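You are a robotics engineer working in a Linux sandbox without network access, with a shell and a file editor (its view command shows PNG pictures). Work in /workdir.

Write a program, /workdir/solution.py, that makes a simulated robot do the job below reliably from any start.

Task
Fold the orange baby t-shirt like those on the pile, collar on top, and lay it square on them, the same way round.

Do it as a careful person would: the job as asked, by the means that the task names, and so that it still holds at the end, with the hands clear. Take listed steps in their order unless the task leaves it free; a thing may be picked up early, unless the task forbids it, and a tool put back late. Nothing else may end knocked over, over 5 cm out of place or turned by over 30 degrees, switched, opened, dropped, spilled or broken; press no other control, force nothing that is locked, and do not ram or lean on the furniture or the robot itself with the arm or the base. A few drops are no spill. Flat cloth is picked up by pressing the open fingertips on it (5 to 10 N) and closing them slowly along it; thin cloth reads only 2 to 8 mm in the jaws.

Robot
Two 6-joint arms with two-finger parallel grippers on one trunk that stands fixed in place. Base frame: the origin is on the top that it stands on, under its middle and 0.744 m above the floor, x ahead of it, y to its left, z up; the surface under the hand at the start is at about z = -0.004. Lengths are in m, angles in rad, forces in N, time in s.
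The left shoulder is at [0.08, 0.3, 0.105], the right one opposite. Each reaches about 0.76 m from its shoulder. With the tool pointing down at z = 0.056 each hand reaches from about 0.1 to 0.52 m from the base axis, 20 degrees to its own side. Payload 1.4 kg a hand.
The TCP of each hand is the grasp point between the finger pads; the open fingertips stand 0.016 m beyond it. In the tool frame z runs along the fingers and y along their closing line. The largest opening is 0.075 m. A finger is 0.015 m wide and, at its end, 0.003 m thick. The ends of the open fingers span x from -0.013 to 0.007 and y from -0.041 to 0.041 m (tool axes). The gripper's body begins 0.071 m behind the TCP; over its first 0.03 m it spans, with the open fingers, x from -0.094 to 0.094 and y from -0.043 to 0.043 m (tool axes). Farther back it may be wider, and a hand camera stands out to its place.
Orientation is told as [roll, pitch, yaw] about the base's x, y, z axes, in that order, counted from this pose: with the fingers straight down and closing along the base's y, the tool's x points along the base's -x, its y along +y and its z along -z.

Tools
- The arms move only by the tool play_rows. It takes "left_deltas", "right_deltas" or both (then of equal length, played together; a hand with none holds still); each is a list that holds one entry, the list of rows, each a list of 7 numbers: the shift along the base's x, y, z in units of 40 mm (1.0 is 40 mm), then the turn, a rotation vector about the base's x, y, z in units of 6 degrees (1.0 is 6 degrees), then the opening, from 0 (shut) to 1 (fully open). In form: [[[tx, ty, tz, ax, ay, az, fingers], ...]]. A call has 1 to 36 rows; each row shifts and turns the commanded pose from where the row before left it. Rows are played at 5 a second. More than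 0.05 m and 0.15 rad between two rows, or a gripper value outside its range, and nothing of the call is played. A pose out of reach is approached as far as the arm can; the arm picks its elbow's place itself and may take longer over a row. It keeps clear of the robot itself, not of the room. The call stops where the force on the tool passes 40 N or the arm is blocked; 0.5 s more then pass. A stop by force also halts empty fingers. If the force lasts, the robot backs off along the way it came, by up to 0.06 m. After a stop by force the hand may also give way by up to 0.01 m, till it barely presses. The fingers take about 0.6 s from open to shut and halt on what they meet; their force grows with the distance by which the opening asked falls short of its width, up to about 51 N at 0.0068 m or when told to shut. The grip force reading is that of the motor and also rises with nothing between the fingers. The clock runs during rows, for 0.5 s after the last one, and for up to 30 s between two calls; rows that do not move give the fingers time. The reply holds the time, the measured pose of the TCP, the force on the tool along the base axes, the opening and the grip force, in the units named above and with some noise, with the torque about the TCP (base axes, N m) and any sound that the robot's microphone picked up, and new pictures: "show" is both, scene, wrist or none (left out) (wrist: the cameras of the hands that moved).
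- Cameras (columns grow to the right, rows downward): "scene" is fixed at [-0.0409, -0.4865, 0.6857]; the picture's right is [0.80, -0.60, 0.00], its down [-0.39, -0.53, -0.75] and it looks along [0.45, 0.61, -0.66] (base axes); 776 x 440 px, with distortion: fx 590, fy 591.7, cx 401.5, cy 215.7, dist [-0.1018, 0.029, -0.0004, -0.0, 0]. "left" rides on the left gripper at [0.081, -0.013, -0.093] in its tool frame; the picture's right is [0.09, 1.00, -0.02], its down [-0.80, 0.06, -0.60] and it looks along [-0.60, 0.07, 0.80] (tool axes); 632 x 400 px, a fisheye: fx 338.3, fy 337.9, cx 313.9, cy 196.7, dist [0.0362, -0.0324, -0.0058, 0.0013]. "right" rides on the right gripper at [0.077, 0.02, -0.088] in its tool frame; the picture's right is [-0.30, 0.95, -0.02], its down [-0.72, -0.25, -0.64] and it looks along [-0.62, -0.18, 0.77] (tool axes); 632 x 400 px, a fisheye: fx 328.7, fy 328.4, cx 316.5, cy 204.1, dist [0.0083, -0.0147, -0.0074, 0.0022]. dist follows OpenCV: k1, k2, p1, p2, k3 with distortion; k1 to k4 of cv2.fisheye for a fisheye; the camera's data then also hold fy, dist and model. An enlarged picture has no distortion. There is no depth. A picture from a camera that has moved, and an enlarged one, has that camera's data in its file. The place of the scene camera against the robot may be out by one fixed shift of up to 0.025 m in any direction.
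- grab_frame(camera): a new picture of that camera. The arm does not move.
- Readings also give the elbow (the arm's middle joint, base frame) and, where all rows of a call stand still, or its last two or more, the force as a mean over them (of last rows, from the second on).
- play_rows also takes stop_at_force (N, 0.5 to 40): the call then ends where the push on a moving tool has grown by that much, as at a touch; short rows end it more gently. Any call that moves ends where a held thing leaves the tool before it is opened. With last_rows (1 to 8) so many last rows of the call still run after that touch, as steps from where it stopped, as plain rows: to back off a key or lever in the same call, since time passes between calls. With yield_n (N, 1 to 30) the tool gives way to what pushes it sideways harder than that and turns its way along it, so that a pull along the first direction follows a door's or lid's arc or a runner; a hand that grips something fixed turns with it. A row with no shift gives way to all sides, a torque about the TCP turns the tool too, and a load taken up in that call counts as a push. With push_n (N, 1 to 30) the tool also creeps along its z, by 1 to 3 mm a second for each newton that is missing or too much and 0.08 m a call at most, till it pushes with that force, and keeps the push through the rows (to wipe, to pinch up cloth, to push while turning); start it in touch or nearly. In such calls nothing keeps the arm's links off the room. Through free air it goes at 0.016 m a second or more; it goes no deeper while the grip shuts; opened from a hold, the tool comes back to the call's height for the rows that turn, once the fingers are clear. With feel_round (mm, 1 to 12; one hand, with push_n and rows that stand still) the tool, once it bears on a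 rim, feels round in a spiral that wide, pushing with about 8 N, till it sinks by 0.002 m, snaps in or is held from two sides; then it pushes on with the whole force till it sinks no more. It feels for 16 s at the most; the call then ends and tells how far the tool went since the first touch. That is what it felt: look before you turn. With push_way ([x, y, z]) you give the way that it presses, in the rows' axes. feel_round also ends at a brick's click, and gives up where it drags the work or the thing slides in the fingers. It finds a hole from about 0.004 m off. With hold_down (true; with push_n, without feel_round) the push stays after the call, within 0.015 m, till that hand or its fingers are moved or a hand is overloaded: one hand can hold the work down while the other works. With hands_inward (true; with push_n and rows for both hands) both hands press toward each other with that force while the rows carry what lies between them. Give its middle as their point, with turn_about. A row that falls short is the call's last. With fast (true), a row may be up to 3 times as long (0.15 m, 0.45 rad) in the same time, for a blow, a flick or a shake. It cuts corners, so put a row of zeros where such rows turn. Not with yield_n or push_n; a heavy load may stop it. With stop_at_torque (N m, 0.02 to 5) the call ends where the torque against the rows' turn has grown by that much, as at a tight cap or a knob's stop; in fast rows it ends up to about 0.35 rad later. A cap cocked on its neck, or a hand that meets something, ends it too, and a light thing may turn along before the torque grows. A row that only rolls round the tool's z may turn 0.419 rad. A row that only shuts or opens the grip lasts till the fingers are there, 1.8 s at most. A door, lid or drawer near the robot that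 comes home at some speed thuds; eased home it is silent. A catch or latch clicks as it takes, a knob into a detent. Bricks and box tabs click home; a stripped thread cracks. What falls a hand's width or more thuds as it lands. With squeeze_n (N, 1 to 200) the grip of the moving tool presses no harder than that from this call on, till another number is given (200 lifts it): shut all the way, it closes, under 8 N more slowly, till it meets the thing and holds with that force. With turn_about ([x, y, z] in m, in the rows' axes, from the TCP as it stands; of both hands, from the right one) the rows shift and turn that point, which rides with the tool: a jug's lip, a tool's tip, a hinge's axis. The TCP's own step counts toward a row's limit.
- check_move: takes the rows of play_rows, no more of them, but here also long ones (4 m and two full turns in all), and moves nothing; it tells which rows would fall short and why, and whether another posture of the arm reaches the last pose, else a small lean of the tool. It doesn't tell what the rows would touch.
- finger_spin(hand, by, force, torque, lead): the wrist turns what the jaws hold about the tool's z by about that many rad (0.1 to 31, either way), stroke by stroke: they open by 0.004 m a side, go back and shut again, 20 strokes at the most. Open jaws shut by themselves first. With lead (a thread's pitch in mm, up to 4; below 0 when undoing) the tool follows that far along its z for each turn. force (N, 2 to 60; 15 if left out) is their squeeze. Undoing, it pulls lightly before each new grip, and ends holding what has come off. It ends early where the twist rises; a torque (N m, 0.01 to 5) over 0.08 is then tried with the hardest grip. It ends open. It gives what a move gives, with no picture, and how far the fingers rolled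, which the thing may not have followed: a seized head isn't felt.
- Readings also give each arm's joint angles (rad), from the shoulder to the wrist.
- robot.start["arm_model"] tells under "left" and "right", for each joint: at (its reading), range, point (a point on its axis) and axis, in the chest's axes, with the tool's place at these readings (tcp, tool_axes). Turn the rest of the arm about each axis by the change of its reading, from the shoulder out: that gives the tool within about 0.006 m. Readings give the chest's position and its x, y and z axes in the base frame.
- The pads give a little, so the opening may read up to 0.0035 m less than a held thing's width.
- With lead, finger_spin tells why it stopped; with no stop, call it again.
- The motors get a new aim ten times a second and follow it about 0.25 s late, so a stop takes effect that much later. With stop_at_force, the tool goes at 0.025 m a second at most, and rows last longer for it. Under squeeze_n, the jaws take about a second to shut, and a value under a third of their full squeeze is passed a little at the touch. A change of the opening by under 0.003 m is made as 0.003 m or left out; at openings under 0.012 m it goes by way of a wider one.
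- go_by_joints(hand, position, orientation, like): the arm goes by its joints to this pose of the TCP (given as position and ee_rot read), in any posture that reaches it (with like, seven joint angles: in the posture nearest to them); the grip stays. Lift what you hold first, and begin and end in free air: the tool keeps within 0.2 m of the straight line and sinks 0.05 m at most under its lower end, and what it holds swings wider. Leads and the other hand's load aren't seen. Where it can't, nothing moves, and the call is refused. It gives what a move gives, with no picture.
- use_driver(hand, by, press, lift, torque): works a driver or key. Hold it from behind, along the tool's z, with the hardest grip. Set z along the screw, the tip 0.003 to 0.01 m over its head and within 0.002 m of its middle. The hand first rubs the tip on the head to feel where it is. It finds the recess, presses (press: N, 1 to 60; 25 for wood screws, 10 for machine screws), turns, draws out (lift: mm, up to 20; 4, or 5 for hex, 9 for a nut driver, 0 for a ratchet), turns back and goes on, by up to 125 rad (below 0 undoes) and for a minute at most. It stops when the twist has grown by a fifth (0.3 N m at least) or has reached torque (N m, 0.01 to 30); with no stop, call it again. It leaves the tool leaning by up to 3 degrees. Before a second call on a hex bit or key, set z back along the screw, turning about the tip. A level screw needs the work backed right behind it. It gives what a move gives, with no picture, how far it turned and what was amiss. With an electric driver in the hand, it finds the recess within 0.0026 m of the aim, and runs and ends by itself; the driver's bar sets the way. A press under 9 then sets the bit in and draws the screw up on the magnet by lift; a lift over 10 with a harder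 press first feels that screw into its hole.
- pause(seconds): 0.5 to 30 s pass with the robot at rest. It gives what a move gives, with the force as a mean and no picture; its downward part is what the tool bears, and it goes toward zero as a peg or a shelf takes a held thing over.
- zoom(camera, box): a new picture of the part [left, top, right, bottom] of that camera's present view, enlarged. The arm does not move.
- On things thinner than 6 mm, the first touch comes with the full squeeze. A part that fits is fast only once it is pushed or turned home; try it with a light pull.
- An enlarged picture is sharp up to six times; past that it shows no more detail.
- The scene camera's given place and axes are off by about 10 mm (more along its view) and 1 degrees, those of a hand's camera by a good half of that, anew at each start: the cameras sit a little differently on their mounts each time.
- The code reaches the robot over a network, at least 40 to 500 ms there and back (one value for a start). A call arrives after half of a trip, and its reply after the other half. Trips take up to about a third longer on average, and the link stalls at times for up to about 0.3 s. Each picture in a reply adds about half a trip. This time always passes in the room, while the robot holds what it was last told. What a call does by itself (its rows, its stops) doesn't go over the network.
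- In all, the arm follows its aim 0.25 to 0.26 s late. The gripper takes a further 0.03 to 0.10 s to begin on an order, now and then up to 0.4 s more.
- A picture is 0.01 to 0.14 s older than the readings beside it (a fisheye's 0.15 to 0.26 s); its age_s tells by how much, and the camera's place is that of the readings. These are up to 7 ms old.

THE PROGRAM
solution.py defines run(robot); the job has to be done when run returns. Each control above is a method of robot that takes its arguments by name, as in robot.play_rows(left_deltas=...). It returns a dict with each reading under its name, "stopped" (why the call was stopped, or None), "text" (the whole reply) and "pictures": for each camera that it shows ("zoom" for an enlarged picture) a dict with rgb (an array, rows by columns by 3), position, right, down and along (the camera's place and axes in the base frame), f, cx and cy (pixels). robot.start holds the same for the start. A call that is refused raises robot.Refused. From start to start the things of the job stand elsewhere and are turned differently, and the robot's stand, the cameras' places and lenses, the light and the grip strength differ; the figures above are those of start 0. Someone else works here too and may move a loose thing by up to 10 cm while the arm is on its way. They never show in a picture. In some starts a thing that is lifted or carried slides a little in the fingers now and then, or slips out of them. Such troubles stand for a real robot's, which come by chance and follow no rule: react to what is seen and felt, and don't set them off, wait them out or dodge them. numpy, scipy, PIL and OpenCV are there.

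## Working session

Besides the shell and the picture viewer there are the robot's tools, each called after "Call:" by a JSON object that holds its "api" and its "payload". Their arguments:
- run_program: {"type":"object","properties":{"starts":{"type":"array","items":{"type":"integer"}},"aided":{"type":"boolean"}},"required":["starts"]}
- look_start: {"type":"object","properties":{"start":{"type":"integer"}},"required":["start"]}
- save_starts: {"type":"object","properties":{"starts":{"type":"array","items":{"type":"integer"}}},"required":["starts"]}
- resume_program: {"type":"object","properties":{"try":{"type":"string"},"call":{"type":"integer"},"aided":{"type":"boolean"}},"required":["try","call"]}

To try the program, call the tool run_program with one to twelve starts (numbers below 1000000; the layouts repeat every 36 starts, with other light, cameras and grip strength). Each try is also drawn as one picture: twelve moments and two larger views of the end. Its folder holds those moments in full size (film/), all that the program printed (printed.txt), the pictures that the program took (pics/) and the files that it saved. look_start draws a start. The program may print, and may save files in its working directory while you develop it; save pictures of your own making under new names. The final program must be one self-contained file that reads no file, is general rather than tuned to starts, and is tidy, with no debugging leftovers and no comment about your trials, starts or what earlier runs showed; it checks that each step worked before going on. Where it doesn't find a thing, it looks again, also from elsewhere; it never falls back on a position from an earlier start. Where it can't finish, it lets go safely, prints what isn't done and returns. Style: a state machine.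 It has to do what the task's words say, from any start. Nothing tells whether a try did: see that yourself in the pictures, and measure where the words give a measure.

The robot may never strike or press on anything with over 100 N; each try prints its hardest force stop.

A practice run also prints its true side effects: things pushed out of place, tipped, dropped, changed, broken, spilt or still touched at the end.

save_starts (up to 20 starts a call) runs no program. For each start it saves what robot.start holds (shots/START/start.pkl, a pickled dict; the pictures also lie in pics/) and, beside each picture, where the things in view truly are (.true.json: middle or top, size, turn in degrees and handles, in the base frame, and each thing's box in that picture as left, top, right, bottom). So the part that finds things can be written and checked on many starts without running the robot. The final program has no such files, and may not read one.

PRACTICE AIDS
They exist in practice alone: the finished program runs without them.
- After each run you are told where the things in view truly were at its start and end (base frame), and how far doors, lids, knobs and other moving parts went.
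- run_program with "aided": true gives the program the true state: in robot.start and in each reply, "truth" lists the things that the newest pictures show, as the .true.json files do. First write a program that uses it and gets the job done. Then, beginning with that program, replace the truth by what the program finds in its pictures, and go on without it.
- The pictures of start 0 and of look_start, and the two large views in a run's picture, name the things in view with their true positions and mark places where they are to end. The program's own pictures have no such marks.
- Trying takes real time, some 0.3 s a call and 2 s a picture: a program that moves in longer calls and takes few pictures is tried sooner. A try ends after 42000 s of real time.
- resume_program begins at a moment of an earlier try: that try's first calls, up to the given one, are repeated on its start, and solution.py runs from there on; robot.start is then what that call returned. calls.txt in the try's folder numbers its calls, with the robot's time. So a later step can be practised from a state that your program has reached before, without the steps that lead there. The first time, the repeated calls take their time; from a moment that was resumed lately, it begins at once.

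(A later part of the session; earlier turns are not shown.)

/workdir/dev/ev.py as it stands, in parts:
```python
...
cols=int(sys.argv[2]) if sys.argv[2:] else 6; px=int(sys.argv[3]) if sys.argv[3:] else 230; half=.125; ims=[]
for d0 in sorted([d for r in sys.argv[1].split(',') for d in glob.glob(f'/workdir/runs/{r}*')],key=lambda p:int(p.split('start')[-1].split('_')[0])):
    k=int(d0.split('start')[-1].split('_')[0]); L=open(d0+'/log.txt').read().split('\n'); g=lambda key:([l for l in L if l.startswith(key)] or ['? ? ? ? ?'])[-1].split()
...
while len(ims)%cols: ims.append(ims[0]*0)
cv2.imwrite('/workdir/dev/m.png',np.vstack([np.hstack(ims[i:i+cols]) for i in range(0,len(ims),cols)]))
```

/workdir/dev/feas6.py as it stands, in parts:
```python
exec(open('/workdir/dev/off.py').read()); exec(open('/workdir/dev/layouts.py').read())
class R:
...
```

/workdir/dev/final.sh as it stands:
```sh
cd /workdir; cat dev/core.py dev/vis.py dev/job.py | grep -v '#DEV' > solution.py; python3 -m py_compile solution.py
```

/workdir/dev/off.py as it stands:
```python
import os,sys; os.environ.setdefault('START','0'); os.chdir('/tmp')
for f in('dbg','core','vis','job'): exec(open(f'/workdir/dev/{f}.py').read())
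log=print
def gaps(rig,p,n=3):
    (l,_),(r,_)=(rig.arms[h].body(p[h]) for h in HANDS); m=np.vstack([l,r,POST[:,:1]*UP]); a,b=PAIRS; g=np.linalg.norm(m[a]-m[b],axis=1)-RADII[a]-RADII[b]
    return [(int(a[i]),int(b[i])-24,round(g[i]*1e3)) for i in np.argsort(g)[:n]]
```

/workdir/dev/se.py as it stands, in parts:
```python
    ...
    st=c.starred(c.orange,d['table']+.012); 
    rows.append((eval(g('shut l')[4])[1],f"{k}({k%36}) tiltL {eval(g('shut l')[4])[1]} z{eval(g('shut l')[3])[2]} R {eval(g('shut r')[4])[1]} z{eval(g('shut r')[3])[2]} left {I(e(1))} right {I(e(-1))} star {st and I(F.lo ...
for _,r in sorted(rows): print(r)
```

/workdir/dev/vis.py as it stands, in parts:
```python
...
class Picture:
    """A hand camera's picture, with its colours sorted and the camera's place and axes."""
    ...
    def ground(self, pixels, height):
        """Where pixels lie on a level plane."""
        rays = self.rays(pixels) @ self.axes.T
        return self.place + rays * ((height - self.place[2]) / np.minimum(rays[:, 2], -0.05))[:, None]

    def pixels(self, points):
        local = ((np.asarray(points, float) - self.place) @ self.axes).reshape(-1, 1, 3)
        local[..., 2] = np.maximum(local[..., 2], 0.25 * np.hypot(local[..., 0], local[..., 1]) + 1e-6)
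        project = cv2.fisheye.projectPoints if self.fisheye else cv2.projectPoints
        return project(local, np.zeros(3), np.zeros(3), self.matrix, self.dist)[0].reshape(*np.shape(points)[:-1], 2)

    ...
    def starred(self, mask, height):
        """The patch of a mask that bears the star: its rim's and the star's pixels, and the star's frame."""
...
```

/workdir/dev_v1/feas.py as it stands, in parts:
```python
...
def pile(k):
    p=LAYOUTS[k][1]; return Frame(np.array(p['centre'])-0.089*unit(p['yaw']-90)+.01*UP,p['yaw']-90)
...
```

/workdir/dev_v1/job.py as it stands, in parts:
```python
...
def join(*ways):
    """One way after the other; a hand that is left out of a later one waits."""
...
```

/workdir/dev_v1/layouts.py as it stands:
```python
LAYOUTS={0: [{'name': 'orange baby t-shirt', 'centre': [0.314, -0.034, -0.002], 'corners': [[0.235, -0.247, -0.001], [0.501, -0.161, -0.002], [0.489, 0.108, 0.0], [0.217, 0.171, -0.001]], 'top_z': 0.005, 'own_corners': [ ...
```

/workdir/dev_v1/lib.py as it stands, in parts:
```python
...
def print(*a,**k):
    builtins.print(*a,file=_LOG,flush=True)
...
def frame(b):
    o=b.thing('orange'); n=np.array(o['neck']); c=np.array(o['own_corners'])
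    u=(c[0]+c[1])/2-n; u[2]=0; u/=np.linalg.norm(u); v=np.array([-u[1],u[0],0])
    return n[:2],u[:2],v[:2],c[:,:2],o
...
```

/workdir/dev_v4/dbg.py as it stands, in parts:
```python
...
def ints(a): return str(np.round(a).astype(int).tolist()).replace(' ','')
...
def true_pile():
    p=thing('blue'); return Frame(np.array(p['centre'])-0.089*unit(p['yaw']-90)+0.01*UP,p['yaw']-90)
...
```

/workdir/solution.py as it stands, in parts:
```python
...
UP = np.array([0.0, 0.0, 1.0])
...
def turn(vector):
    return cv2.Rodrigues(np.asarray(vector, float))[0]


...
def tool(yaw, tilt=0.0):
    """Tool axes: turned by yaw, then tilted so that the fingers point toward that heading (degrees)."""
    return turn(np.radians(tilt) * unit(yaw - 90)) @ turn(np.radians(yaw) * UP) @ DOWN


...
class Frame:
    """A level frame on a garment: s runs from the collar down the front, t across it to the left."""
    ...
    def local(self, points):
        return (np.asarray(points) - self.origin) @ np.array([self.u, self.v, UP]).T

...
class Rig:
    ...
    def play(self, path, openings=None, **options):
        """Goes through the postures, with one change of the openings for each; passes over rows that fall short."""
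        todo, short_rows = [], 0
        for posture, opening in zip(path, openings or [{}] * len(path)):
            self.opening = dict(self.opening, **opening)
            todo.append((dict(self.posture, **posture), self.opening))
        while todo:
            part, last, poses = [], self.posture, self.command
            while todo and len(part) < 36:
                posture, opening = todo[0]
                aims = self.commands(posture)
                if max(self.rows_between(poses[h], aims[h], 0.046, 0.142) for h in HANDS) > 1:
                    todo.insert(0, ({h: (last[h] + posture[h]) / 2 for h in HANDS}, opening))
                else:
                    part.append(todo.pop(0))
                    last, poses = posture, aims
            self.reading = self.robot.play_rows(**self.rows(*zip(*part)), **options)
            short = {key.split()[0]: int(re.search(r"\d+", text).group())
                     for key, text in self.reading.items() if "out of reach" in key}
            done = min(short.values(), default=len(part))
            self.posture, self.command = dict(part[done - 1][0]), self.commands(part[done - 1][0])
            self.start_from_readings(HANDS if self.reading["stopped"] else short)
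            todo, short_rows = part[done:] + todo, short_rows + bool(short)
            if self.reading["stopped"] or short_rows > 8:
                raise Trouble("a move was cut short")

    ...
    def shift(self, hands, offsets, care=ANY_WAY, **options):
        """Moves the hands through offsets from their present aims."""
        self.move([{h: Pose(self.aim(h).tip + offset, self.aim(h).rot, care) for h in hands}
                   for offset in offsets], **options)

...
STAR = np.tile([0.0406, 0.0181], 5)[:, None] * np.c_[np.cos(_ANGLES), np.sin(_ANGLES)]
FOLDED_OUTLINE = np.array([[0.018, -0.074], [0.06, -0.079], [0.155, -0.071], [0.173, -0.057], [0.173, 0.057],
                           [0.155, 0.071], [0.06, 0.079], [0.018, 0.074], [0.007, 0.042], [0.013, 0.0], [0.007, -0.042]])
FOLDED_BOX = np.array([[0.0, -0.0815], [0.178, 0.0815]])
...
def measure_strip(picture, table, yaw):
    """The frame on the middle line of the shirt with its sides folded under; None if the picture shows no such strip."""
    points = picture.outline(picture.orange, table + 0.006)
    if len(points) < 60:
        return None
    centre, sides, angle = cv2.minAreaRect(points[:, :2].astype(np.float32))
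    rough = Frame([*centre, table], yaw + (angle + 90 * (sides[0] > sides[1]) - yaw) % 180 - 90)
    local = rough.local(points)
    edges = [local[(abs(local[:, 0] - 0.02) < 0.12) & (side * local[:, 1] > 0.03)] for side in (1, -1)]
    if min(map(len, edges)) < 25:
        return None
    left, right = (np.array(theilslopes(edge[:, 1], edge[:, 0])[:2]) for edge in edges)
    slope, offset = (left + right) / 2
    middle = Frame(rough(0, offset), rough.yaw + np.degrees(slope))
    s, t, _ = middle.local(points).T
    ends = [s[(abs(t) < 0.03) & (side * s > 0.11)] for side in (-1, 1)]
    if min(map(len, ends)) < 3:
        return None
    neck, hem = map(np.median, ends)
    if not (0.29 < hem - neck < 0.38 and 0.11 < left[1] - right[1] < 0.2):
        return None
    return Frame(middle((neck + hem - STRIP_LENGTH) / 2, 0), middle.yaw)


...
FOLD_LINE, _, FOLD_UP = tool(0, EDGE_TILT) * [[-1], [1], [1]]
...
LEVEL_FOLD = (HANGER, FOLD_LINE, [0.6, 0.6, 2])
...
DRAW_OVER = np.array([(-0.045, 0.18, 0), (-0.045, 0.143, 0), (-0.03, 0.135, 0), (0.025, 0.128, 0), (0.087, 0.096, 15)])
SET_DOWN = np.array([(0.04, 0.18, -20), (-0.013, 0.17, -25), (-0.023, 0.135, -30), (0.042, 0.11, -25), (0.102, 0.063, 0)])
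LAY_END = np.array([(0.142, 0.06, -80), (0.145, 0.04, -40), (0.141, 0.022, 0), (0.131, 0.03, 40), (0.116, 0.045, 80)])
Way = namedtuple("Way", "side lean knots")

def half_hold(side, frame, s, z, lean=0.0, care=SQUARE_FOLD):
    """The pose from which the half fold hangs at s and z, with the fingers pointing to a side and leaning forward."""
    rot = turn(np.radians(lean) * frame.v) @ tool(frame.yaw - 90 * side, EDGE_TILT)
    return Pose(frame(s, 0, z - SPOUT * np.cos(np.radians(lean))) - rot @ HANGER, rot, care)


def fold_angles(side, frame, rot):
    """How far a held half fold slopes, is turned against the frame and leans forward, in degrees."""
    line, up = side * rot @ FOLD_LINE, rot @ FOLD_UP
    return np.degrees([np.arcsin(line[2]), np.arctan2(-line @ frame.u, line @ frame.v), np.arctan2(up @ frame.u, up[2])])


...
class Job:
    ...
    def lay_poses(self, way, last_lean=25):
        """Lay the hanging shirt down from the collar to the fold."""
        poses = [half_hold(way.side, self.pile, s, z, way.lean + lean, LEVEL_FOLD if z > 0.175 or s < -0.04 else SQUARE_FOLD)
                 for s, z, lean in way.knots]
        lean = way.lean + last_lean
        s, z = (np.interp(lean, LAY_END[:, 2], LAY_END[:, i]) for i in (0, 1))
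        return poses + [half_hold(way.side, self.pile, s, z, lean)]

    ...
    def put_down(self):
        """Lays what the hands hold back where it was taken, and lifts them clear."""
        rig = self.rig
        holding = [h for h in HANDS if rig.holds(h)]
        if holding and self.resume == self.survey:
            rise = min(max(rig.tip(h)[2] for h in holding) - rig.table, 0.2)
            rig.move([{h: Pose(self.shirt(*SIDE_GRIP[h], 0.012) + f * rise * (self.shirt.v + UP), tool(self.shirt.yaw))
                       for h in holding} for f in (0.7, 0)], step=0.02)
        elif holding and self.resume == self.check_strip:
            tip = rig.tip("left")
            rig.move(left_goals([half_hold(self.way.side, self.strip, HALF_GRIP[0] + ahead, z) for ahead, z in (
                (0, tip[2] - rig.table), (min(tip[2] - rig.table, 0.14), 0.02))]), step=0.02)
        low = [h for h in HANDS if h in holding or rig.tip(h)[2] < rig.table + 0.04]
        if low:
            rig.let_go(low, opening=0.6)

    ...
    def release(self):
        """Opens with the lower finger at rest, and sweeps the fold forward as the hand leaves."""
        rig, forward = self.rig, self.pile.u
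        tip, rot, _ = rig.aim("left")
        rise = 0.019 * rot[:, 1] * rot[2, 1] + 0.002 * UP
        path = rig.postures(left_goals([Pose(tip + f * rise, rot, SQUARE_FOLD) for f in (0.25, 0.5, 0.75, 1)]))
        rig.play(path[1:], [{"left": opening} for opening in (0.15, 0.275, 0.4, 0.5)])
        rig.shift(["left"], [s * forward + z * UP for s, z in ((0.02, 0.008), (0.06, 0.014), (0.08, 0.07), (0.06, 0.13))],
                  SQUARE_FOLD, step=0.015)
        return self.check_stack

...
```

```bash
cd /workdir && python3 - <<'E'
F={f:open(f'dev/{f}.py').read() for f in ('core','vis','job')}
def rep(a,b):
    hit=[f for f in F if a in F[f]]; assert len(hit)==1 and F[hit[0]].count(a)==1,a
    F[hit[0]]=F[hit[0]].replace(a,b)
rep('''FOLDED_OUTLINE = np.array([[0.018, -0.074], [0.06, -0.079], [0.155, -0.071], [0.173, -0.057], [0.173, 0.057],
                           [0.155, 0.071], [0.06, 0.079], [0.018, 0.074], [0.007, 0.042], [0.013, 0.0], [0.007, -0.042]])''',
'''_FOLDED_HALF = np.array([[0.173, 0.057], [0.155, 0.071], [0.06, 0.079], [0.018, 0.074], [0.007, 0.042]])
FOLDED_OUTLINE = np.vstack([_FOLDED_HALF, [[0.013, 0.0]], _FOLDED_HALF[::-1] * [1, -1]])''')
rep('"""The frame on the middle line of the shirt with its sides folded under; None if the picture shows no such strip."""','"""The frame on the middle line of the shirt with its sides folded under; None if no such strip is seen."""')
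rep('''SET_DOWN = np.array([(0.04, 0.18, -20), (-0.013, 0.17, -25), (-0.023, 0.135, -30), (0.042, 0.11, -25), (0.102, 0.063, 0)])''',
'''SET_DOWN = np.array([(0.04, 0.18, -20), (-0.013, 0.17, -25), (-0.023, 0.135, -30),
                     (0.042, 0.11, -25), (0.102, 0.063, 0)])''')
rep('''    line, up = side * rot @ FOLD_LINE, rot @ FOLD_UP
    return np.degrees([np.arcsin(line[2]), np.arctan2(-line @ frame.u, line @ frame.v), np.arctan2(up @ frame.u, up[2])])''',
'''    line, up = frame.local(frame.origin + [side * rot @ FOLD_LINE, rot @ FOLD_UP])
    return np.degrees([np.arcsin(line[2]), np.arctan2(-line[0], line[1]), np.arctan2(up[0], up[2])])''')
rep('''        poses = [half_hold(way.side, self.pile, s, z, way.lean + lean, LEVEL_FOLD if z > 0.175 or s < -0.04 else SQUARE_FOLD)
                 for s, z, lean in way.knots]''','''        poses = []
        for s, z, lean in way.knots:
            hangs_free = z > 0.175 or s < -0.04
            poses.append(half_hold(way.side, self.pile, s, z, way.lean + lean, LEVEL_FOLD if hangs_free else SQUARE_FOLD))''')
rep('''            hangs_free = z > 0.175 or s < -0.04
            poses.append(half_hold(way.side, self.pile, s, z, way.lean + lean, LEVEL_FOLD if hangs_free else SQUARE_FOLD))''',
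'''            care = LEVEL_FOLD if z > 0.175 or s < -0.04 else SQUARE_FOLD         # square once it touches the pile
            poses.append(half_hold(way.side, self.pile, s, z, way.lean + lean, care))''')
rep('''        rig.shift(["left"], [s * forward + z * UP for s, z in ((0.02, 0.008), (0.06, 0.014), (0.08, 0.07), (0.06, 0.13))],
                  SQUARE_FOLD, step=0.015)''','''        rig.shift(["left"], [s * self.pile.u + z * UP for s, z in SWEEP], SQUARE_FOLD, step=0.015)''')
rep('''        rig, forward = self.rig, self.pile.u
''','''        rig = self.rig
''')
rep('''Way = namedtuple("Way"''','''SWEEP = ((0.02, 0.008), (0.06, 0.014), (0.08, 0.07), (0.06, 0.13))   # s and z by which the open hand leaves
Way = namedtuple("Way"''')
for f in F: open(f'dev/{f}.py','w').write(F[f])
E
bash dev/final.sh; awk 'length>120{print FNR": "$0}' solution.py; cat > /tmp/b.py <<'E'
exec(open('/workdir/dev/off.py').read())
F=Frame([.3,.4,.05],33); rot=turn([.1,.2,.3])@tool(-57,-36)
line, up = rot @ FOLD_LINE, rot @ FOLD_UP
print(fold_angles(1,F,rot), np.degrees([np.arcsin(line[2]), np.arctan2(-line @ F.u, line @ F.v), np.arctan2(up @ F.u, up[2])]))
print(cv2.contourArea((FOLDED_OUTLINE*1e3).astype(np.float32),True),FOLDED_OUTLINE.tolist())
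E
python3 /tmp/b.py; tail -8 dev/feas6.py; timeout 500 python3 dev/feas6.py 0 12 18 | head
```

```text
[11.83657847 16.76151981  8.12445441] [11.83657847 16.76151981  8.12445441]
24004.0 [[0.173, 0.057], [0.155, 0.071], [0.06, 0.079], [0.018, 0.074], [0.007, 0.042], [0.013, 0.0], [0.007, -0.042], [0.018, -0.074], [0.06, -0.079], [0.155, -0.071], [0.173, -0.057]]
    rig.posture=rig.postures(left_goals([Pose(a.tip+.06*j.pile.u+.13*UP,a.rot,SQUARE_FOLD)]))[-1]
    rig.pile=Frame(j.pile(0,0,.03),j.pile.yaw)
    lens,sight=go(j,'check',rig.above('left',rig.pile(.089,0),-100*j.way.side,0,.28),.04,out); out.append(ints(j.pile.local(lens)*1e3))
    go(j,'park',Pose(np.array([.33,.06,.15]),tool(0,10)),.04,out)
    return f'{k} {j.way.side} {j.way.lean} '+' | '.join(out)
from multiprocessing import Pool
with Pool(4) as p:
    for l in p.imap(one,list(map(int,sys.argv[1:])) or range(36)): print(l)
0 -1 0 base 38 | [133,142,273] | [59,4,310]
12 1 0 base 38 | [156,158,266] | [63,-15,310]
18 1 0 base 38 | [156,174,256] | [87,-30,310]
```

Call:
{"api": "run_program", "payload": {"starts": [1008,1009,1010,1011,1012,1013,1014,1015,1016,1017,1018,1019]}}

```text
start 1008: the program ran to its end; ended at 180 s after 84 calls; force stops 0; side effects: none; picture: runs/055_start1008/film.png
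truly, at the start (base frame, m): orange baby t-shirt middle [0.314, -0.034, -0.002], its own corners (two of the hem, then the upper outer ends) [[0.501, -0.161, -0.002], [0.489, 0.108, 0.0], [0.217, 0.171, -0.001], [0.235, -0.247, -0.001]], the middle of its top edge [0.153, -0.041, -0.002], 100% lying open; folded blue baby t-shirt middle [0.328, 0.35, 0.046], turned 108.0 degrees; folded yellow baby t-shirt middle [0.325, 0.339, 0.026], turned 109.0 degrees
truly, at the end (base frame, m): orange baby t-shirt middle [0.338, 0.353, 0.069], its own corners (two of the hem, then the upper outer ends) [[0.275, 0.278, 0.062], [0.247, 0.359, 0.066], [0.345, 0.309, 0.066], [0.281, 0.368, 0.069]], the middle of its top edge [0.256, 0.322, 0.063], 28% lying open
The shirt is folded and lies on the pile.

start 1009: the program ran to its end; ended at 153 s after 83 calls; force stops 0; side effects: none; picture: runs/055_start1009/film.png
truly, at the start (base frame, m): orange baby t-shirt middle [0.322, 0.052, -0.004], its own corners (two of the hem, then the upper outer ends) [[0.476, -0.114, -0.004], [0.526, 0.15, -0.002], [0.275, 0.274, -0.004], [0.197, -0.137, -0.003]], the middle of its top edge [0.164, 0.082, -0.005], 100% lying open; folded blue baby t-shirt middle [0.359, 0.402, 0.044], turned 67.0 degrees; folded yellow baby t-shirt middle [0.355, 0.406, 0.024], turned 68.0 degrees; folded green baby t-shirt middle [0.362, 0.408, 0.004], turned 66.0 degrees
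truly, at the end (base frame, m): orange baby t-shirt middle [0.361, 0.406, 0.068], its own corners (two of the hem, then the upper outer ends) [[0.266, 0.406, 0.068], [0.282, 0.465, 0.063], [0.33, 0.364, 0.068], [0.343, 0.438, 0.067]], the middle of its top edge [0.29, 0.444, 0.064], 27% lying open; folded blue baby t-shirt middle [0.359, 0.402, 0.044], turned 67.0 degrees; folded yellow baby t-shirt middle [0.355, 0.406, 0.024], turned 68.0 degrees
The shirt is folded and lies on the pile.

start 1010: the program ran to its end; ended at 143 s after 86 calls; force stops 0; side effects: none; picture: runs/055_start1010/film.png
truly, at the start (base frame, m): orange baby t-shirt middle [0.316, 0.09, -0.007], its own corners (two of the hem, then the upper outer ends) [[0.502, -0.04, -0.007], [0.494, 0.23, -0.005], [0.223, 0.297, -0.006], [0.234, -0.121, -0.006]], the middle of its top edge [0.155, 0.086, -0.007], 100% lying open; folded blue baby t-shirt middle [0.418, 0.556, 0.041], turned 107.0 degrees; folded yellow baby t-shirt middle [0.416, 0.545, 0.021], turned 108.0 degrees; folded green baby t-shirt middle [0.419, 0.553, 0.001], turned 105.0 degrees
truly, at the end (base frame, m): orange baby t-shirt middle [0.413, 0.555, 0.063], its own corners (two of the hem, then the upper outer ends) [[0.329, 0.496, 0.061], [0.312, 0.56, 0.055], [0.442, 0.525, 0.06], [0.376, 0.585, 0.065]], the middle of its top edge [0.335, 0.534, 0.06], 28% lying open
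The shirt is folded and lies on the pile.

start 1011: the program ran to its end; ended at 169 s after 83 calls; force stops 0; side effects: none; picture: runs/055_start1011/film.png
truly, at the start (base frame, m): orange baby t-shirt middle [0.278, 0.133, -0.006], its own corners (two of the hem, then the upper outer ends) [[0.486, 0.045, -0.006], [0.423, 0.306, -0.004], [0.143, 0.315, -0.005], [0.242, -0.091, -0.005]], the middle of its top edge [0.121, 0.095, -0.007], 100% lying open; folded blue baby t-shirt middle [0.287, 0.48, 0.042], turned 79.0 degrees; folded yellow baby t-shirt middle [0.283, 0.485, 0.022], turned 81.0 degrees; folded green baby t-shirt middle [0.29, 0.49, 0.001], turned 78.0 degrees
truly, at the end (base frame, m): orange baby t-shirt middle [0.293, 0.484, 0.066], its own corners (two of the hem, then the upper outer ends) [[0.207, 0.476, 0.072], [0.21, 0.509, 0.062], [0.286, 0.437, 0.063], [0.254, 0.523, 0.066]], the middle of its top edge [0.209, 0.504, 0.065], 26% lying open; folded blue baby t-shirt middle [0.287, 0.48, 0.042], turned 79.0 degrees; folded yellow baby t-shirt middle [0.283, 0.485, 0.022], turned 81.0 degrees; folded green baby t-shirt middle [0.29, 0.49, 0.001], turned 78.0 degrees
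The shirt is folded and lies on the pile.

start 1012: the program ran to its end; ended at 134 s after 86 calls; force stops 0; side effects: none; picture: runs/055_start1012/film.png
truly, at the start (base frame, m): orange baby t-shirt middle [0.348, -0.004, -0.006], its own corners (two of the hem, then the upper outer ends) [[0.526, -0.144, -0.006], [0.534, 0.125, -0.004], [0.266, 0.207, -0.005], [0.254, -0.211, -0.005]], the middle of its top edge [0.187, 0.001, -0.006], 100% lying open; folded blue baby t-shirt middle [0.397, 0.419, 0.042], turned 105.0 degrees; folded yellow baby t-shirt middle [0.394, 0.409, 0.022], turned 106.0 degrees; folded green baby t-shirt middle [0.398, 0.416, 0.002], turned 104.0 degrees
truly, at the end (base frame, m): orange baby t-shirt middle [0.396, 0.413, 0.065], its own corners (two of the hem, then the upper outer ends) [[0.312, 0.357, 0.065], [0.293, 0.421, 0.061], [0.425, 0.381, 0.065], [0.36, 0.436, 0.065]], the middle of its top edge [0.316, 0.399, 0.065], 28% lying open; folded blue baby t-shirt middle [0.397, 0.419, 0.042], turned 105.0 degrees; folded yellow baby t-shirt middle [0.394, 0.409, 0.022], turned 106.0 degrees; folded green baby t-shirt middle [0.398, 0.416, 0.002], turned 104.0 degrees
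The shirt is folded and lies on the pile.

start 1013: the program ran to its end; ended at 134 s after 83 calls; force stops 0; side effects: none; picture: runs/055_start1013/film.png
truly, at the start (base frame, m): orange baby t-shirt middle [0.323, 0.02, -0.003], its own corners (two of the hem, then the upper outer ends) [[0.506, -0.113, -0.003], [0.503, 0.156, -0.001], [0.233, 0.229, -0.002], [0.237, -0.189, -0.002]], the middle of its top edge [0.162, 0.019, -0.003], 100% lying open; folded blue baby t-shirt middle [0.248, 0.405, 0.045], turned 122.0 degrees; folded yellow baby t-shirt middle [0.248, 0.399, 0.025], turned 123.0 degrees; folded green baby t-shirt middle [0.25, 0.406, 0.005], turned 120.0 degrees
truly, at the end (base frame, m): orange baby t-shirt middle [0.262, 0.413, 0.068], its own corners (two of the hem, then the upper outer ends) [[0.228, 0.332, 0.061], [0.172, 0.392, 0.066], [0.28, 0.367, 0.064], [0.211, 0.423, 0.073]], the middle of its top edge [0.183, 0.37, 0.059], 28% lying open; folded blue baby t-shirt middle [0.248, 0.405, 0.045], turned 122.0 degrees
The shirt is folded and lies on the pile.

start 1014: the program ran to its end; ended at 128 s after 86 calls; force stops 0; side effects: none; picture: runs/055_start1014/film.png
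truly, at the start (base frame, m): orange baby t-shirt middle [0.347, 0.028, -0.004], its own corners (two of the hem, then the upper outer ends) [[0.513, -0.125, -0.004], [0.542, 0.142, -0.002], [0.282, 0.245, -0.003], [0.237, -0.17, -0.003]], the middle of its top edge [0.187, 0.045, -0.005], 100% lying open; folded blue baby t-shirt middle [0.393, 0.396, 0.044], turned 78.0 degrees; folded yellow baby t-shirt middle [0.389, 0.401, 0.024], turned 79.0 degrees
truly, at the end (base frame, m): orange baby t-shirt middle [0.405, 0.396, 0.067], its own corners (two of the hem, then the upper outer ends) [[0.317, 0.375, 0.068], [0.326, 0.435, 0.064], [0.383, 0.352, 0.064], [0.377, 0.438, 0.067]], the middle of its top edge [0.318, 0.414, 0.064], 27% lying open; folded blue baby t-shirt middle [0.393, 0.396, 0.044], turned 78.0 degrees; folded yellow baby t-shirt middle [0.389, 0.401, 0.024], turned 79.0 degrees
The shirt is folded and lies on the pile.

start 1015: the program ran to its end; ended at 149 s after 84 calls; force stops 0; side effects: none; picture: runs/055_start1015/film.png
truly, at the start (base frame, m): orange baby t-shirt middle [0.278, -0.045, 0.002], its own corners (two of the hem, then the upper outer ends) [[0.464, -0.174, 0.001], [0.456, 0.095, 0.004], [0.184, 0.161, 0.002], [0.197, -0.257, 0.003]], the middle of its top edge [0.117, -0.051, 0.001], 100% lying open; folded blue baby t-shirt middle [0.312, 0.329, 0.049], turned 128.0 degrees; folded yellow baby t-shirt middle [0.313, 0.325, 0.029], turned 129.0 degrees; folded green baby t-shirt middle [0.314, 0.333, 0.009], turned 126.0 degrees
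truly, at the end (base frame, m): orange baby t-shirt middle [0.318, 0.33, 0.072], its own corners (two of the hem, then the upper outer ends) [[0.278, 0.254, 0.075], [0.239, 0.311, 0.07], [0.318, 0.284, 0.075], [0.258, 0.316, 0.07]], the middle of its top edge [0.244, 0.279, 0.067], 29% lying open; folded blue baby t-shirt middle [0.312, 0.329, 0.049], turned 128.0 degrees; folded yellow baby t-shirt middle [0.313, 0.325, 0.029], turned 129.0 degrees; folded green baby t-shirt middle [0.314, 0.333, 0.009], turned 126.0 degrees
The shirt is folded and lies on the pile.

start 1016: the program ran to its end; ended at 153 s after 86 calls; force stops 0; side effects: none; picture: runs/055_start1016/film.png
truly, at the start (base frame, m): orange baby t-shirt middle [0.369, 0.131, -0.004], its own corners (two of the hem, then the upper outer ends) [[0.524, -0.034, -0.005], [0.572, 0.231, -0.002], [0.32, 0.352, -0.004], [0.245, -0.059, -0.004]], the middle of its top edge [0.211, 0.16, -0.005], 100% lying open; folded blue baby t-shirt middle [0.473, 0.439, 0.044], turned 88.0 degrees; folded yellow baby t-shirt middle [0.467, 0.433, 0.023], turned 90.0 degrees; folded green baby t-shirt middle [0.473, 0.441, 0.003], turned 87.0 degrees
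truly, at the end (base frame, m): orange baby t-shirt middle [0.468, 0.438, 0.067], its own corners (two of the hem, then the upper outer ends) [[0.378, 0.409, 0.064], [0.371, 0.477, 0.059], [0.481, 0.399, 0.064], [0.428, 0.484, 0.069]], the middle of its top edge [0.384, 0.441, 0.062], 27% lying open; folded blue baby t-shirt middle [0.473, 0.439, 0.044], turned 88.0 degrees; folded yellow baby t-shirt middle [0.467, 0.433, 0.023], turned 90.0 degrees; folded green baby t-shirt middle [0.473, 0.441, 0.003], turned 87.0 degrees
The shirt is folded and lies on the pile.

start 1017: the program ran to its end; ended at 164 s after 83 calls; force stops 0; side effects: none; picture: runs/055_start1017/film.png
truly, at the start (base frame, m): orange baby t-shirt middle [0.359, 0.115, 0.0], its own corners (two of the hem, then the upper outer ends) [[0.517, -0.048, -0.001], [0.56, 0.218, 0.002], [0.306, 0.335, 0.0], [0.239, -0.077, 0.0]], the middle of its top edge [0.2, 0.141, -0.001], 100% lying open; folded blue baby t-shirt middle [0.33, 0.476, 0.047], turned 122.0 degrees; folded yellow baby t-shirt middle [0.33, 0.472, 0.027], turned 123.0 degrees; folded green baby t-shirt middle [0.332, 0.478, 0.007], turned 120.0 degrees
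truly, at the end (base frame, m): orange baby t-shirt middle [0.335, 0.48, 0.07], its own corners (two of the hem, then the upper outer ends) [[0.28, 0.413, 0.067], [0.249, 0.461, 0.067], [0.357, 0.442, 0.066], [0.277, 0.492, 0.073]], the middle of its top edge [0.263, 0.427, 0.066], 27% lying open; folded blue baby t-shirt middle [0.33, 0.476, 0.047], turned 122.0 degrees; folded yellow baby t-shirt middle [0.33, 0.472, 0.027], turned 123.0 degrees; folded green baby t-shirt middle [0.332, 0.478, 0.007], turned 120.0 degrees
The shirt is folded and lies on the pile.

start 1018: the program ran to its end; ended at 136 s after 86 calls; force stops 0; side effects: none; picture: runs/055_start1018/film.png
truly, at the start (base frame, m): orange baby t-shirt middle [0.322, 0.086, -0.008], its own corners (two of the hem, then the upper outer ends) [[0.503, -0.05, -0.008], [0.505, 0.219, -0.006], [0.236, 0.295, -0.007], [0.233, -0.123, -0.007]], the middle of its top edge [0.161, 0.087, -0.008], 100% lying open; folded blue baby t-shirt middle [0.473, 0.412, 0.04], turned 48.0 degrees; folded yellow baby t-shirt middle [0.469, 0.411, 0.02], turned 50.0 degrees; folded green baby t-shirt middle [0.477, 0.41, 0.0], turned 47.0 degrees
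truly, at the end (base frame, m): orange baby t-shirt middle [0.472, 0.405, 0.064], its own corners (two of the hem, then the upper outer ends) [[0.395, 0.416, 0.059], [0.441, 0.48, 0.056], [0.443, 0.376, 0.061], [0.458, 0.465, 0.067]], the middle of its top edge [0.405, 0.474, 0.048], 29% lying open; folded blue baby t-shirt middle [0.473, 0.412, 0.04], turned 48.0 degrees; folded yellow baby t-shirt middle [0.469, 0.411, 0.02], turned 50.0 degrees; folded green baby t-shirt middle [0.477, 0.41, 0.0], turned 47.0 degrees
The shirt is folded and lies on the pile.

start 1019: the program ran to its end; ended at 148 s after 87 calls; force stops 0; side effects: none; picture: runs/055_start1019/film.png
truly, at the start (base frame, m): orange baby t-shirt middle [0.373, 0.111, -0.004], its own corners (two of the hem, then the upper outer ends) [[0.553, -0.027, -0.005], [0.557, 0.242, -0.002], [0.289, 0.322, -0.004], [0.282, -0.096, -0.004]], the middle of its top edge [0.212, 0.114, -0.005], 100% lying open; folded blue baby t-shirt middle [0.328, 0.557, 0.043], turned 51.0 degrees; folded yellow baby t-shirt middle [0.324, 0.555, 0.023], turned 52.0 degrees; folded green baby t-shirt middle [0.332, 0.555, 0.003], turned 49.0 degrees
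truly, at the end (base frame, m): orange baby t-shirt middle [0.346, 0.546, 0.066], its own corners (two of the hem, then the upper outer ends) [[0.281, 0.55, 0.062], [0.316, 0.623, 0.059], [0.296, 0.522, 0.07], [0.32, 0.605, 0.065]], the middle of its top edge [0.268, 0.612, 0.055], 31% lying open
The shirt is folded and lies on the pile.
```

```bash
cd /workdir && cp solution.py dev_v4/final_055.py; ls runs/055_start1019 runs/055_start1019/film; ls runs/055_start1019/pics | tail -6; tail -5 runs/055_start1019/calls.txt | cut -c1-200; cat dev/mont.py; python3 -c "
import cv2;print(cv2.imread('/workdir/runs/055_start1019/film.png').shape)"; cat $(ls runs/055_start1019/pics/*.json | tail -1) | head -c 600
```

```text
runs/055_start1019:
calls.txt
film
film.png
pics
printed.txt
solution.py

runs/055_start1019/film:
00_0s.png
01_12s.png
02_26s.png
03_39s.png
04_52s.png
05_65s.png
06_72s.png
07_83s.png
08_101s.png
09_115s.png
10_132s.png
11_148s.png
086_left.json
086_left.png
095_left.json
095_left.png
103_left.json
103_left.png
83 141.6 s grab_frame
84 142.0 s check_move
85 143.3 s play_rows
86 143.7 s check_move
87 147.8 s play_rows
import sys,cv2,numpy as np,glob
# mont.py out cols width files...
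out,cols,w=sys.argv[1],int(sys.argv[2]),int(sys.argv[3])
ims=[]
for f in sys.argv[4:]:
    im=cv2.imread(f); s=w/im.shape[1]; im=cv2.resize(im,(w,int(im.shape[0]*s)),interpolation=cv2.INTER_AREA)
    cv2.putText(im,(f.split('start')[-1].split('/')[0]+' '+f.split('/')[-1][:-4]),(4,14),0,0.5,(0,255,255),1); ims.append(im)
h=max(i.shape[0] for i in ims)
ims=[np.pad(i,((0,h-i.shape[0]),(0,0),(0,0))) for i in ims]
while len(ims)%cols: ims.append(np.zeros_like(ims[0]))
cv2.imwrite(out,np.vstack([np.hstack(ims[i:i+cols]) for i in range(0,len(ims),cols)]))
(1000, 1280, 3)
{"position": [0.3063, 0.5364, 0.3706], "right": [0.9303, 0.3476, 0.1172], "down": [0.3216, -0.9265, 0.1953], "along": [0.1764, -0.144, -0.9737], "f": 319.1, "cx": 329.7, "cy": 191.2, "fy": 318.8, "dist": [0.0003, -0.0119, -0.0078, 0.0027], "model": "fisheye", "age_s": 0.248}
```

```bash
cd /workdir && cat > dev/fv.py <<'E'
# fv.py RUN [cols px]: final build: top view from the last picture, pile-sized box centred on the packet and turned as the true pile
import sys,glob,json
exec(open('/workdir/dev/off.py').read()); exec(open('/workdir/dev/layouts.py').read())
cols=int(sys.argv[2]) if sys.argv[2:] else 6; px=int(sys.argv[3]) if sys.argv[3:] else 230; half=.125; ims=[]; out=[]
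for d0 in sorted([d for r in sys.argv[1].split(',') for d in glob.glob(f'/workdir/runs/{r}*')],key=lambda p:int(p.split('start')[-1])):
    k=int(d0.split('start')[-1]); f=sorted(glob.glob(d0+'/pics/*_left.png'))[-1]; d=json.load(open(f[:-3]+'json')); d['rgb']=cv2.imread(f)[:,:,::-1].copy(); c=Picture(d); D.truth=LAYOUTS[k%36]; P=true_pile(); z=P.origin[2]+.018
    st=c.starred(c.orange,z+.01)
    if not st: out.append(f'{k} no star'); continue
    l=P.local(c.ground(st[0],z))[:,:2]; lo,hi=l.min(0),l.max(0); F=Frame(P(*(lo+hi)/2,.018),P.yaw); _,sz,a=cv2.minAreaRect(l.astype(np.float32))
    gr=np.linspace(half,-half,px); Sg,Tg=np.meshgrid(gr,gr,indexing='ij'); uv=c.pixels(F(Sg[...,None],Tg[...,None])).astype(np.float32)
    im=cv2.remap(c.rgb,uv[...,0],uv[...,1],cv2.INTER_LINEAR)[:,:,::-1].copy(); Q=lambda s,t:(int((half-t)/2/half*px),int((half-s)/2/half*px))
    cv2.rectangle(im,Q(.089,.0815),Q(-.089,-.0815),(0,255,0),1); cv2.putText(im,f'{k}({k%36})',(4,14),0,0.5,(0,0,255),1); ims.append(im)
    out.append(f'{k} {ints((hi-lo)*1e3)} {(a+45)%90-45:.0f}deg')
print('; '.join(out))
while len(ims)%cols: ims.append(ims[0]*0)
cv2.imwrite('/workdir/dev/m.png',np.vstack([np.hstack(ims[i:i+cols]) for i in range(0,len(ims),cols)]))
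E
python3 dev/fv.py 055
```

```text
1008 [179,162] 6deg; 1009 [177,163] -2deg; 1010 [165,145] -3deg; 1011 [180,150] 6deg; 1012 [179,162] 3deg; 1013 [190,176] 5deg; 1014 [186,163] 2deg; 1015 [198,168] -4deg; 1016 [168,147] 0deg; 1017 [170,149] 3deg; 1018 [185,156] 3deg; 1019 [190,155] 5deg
```

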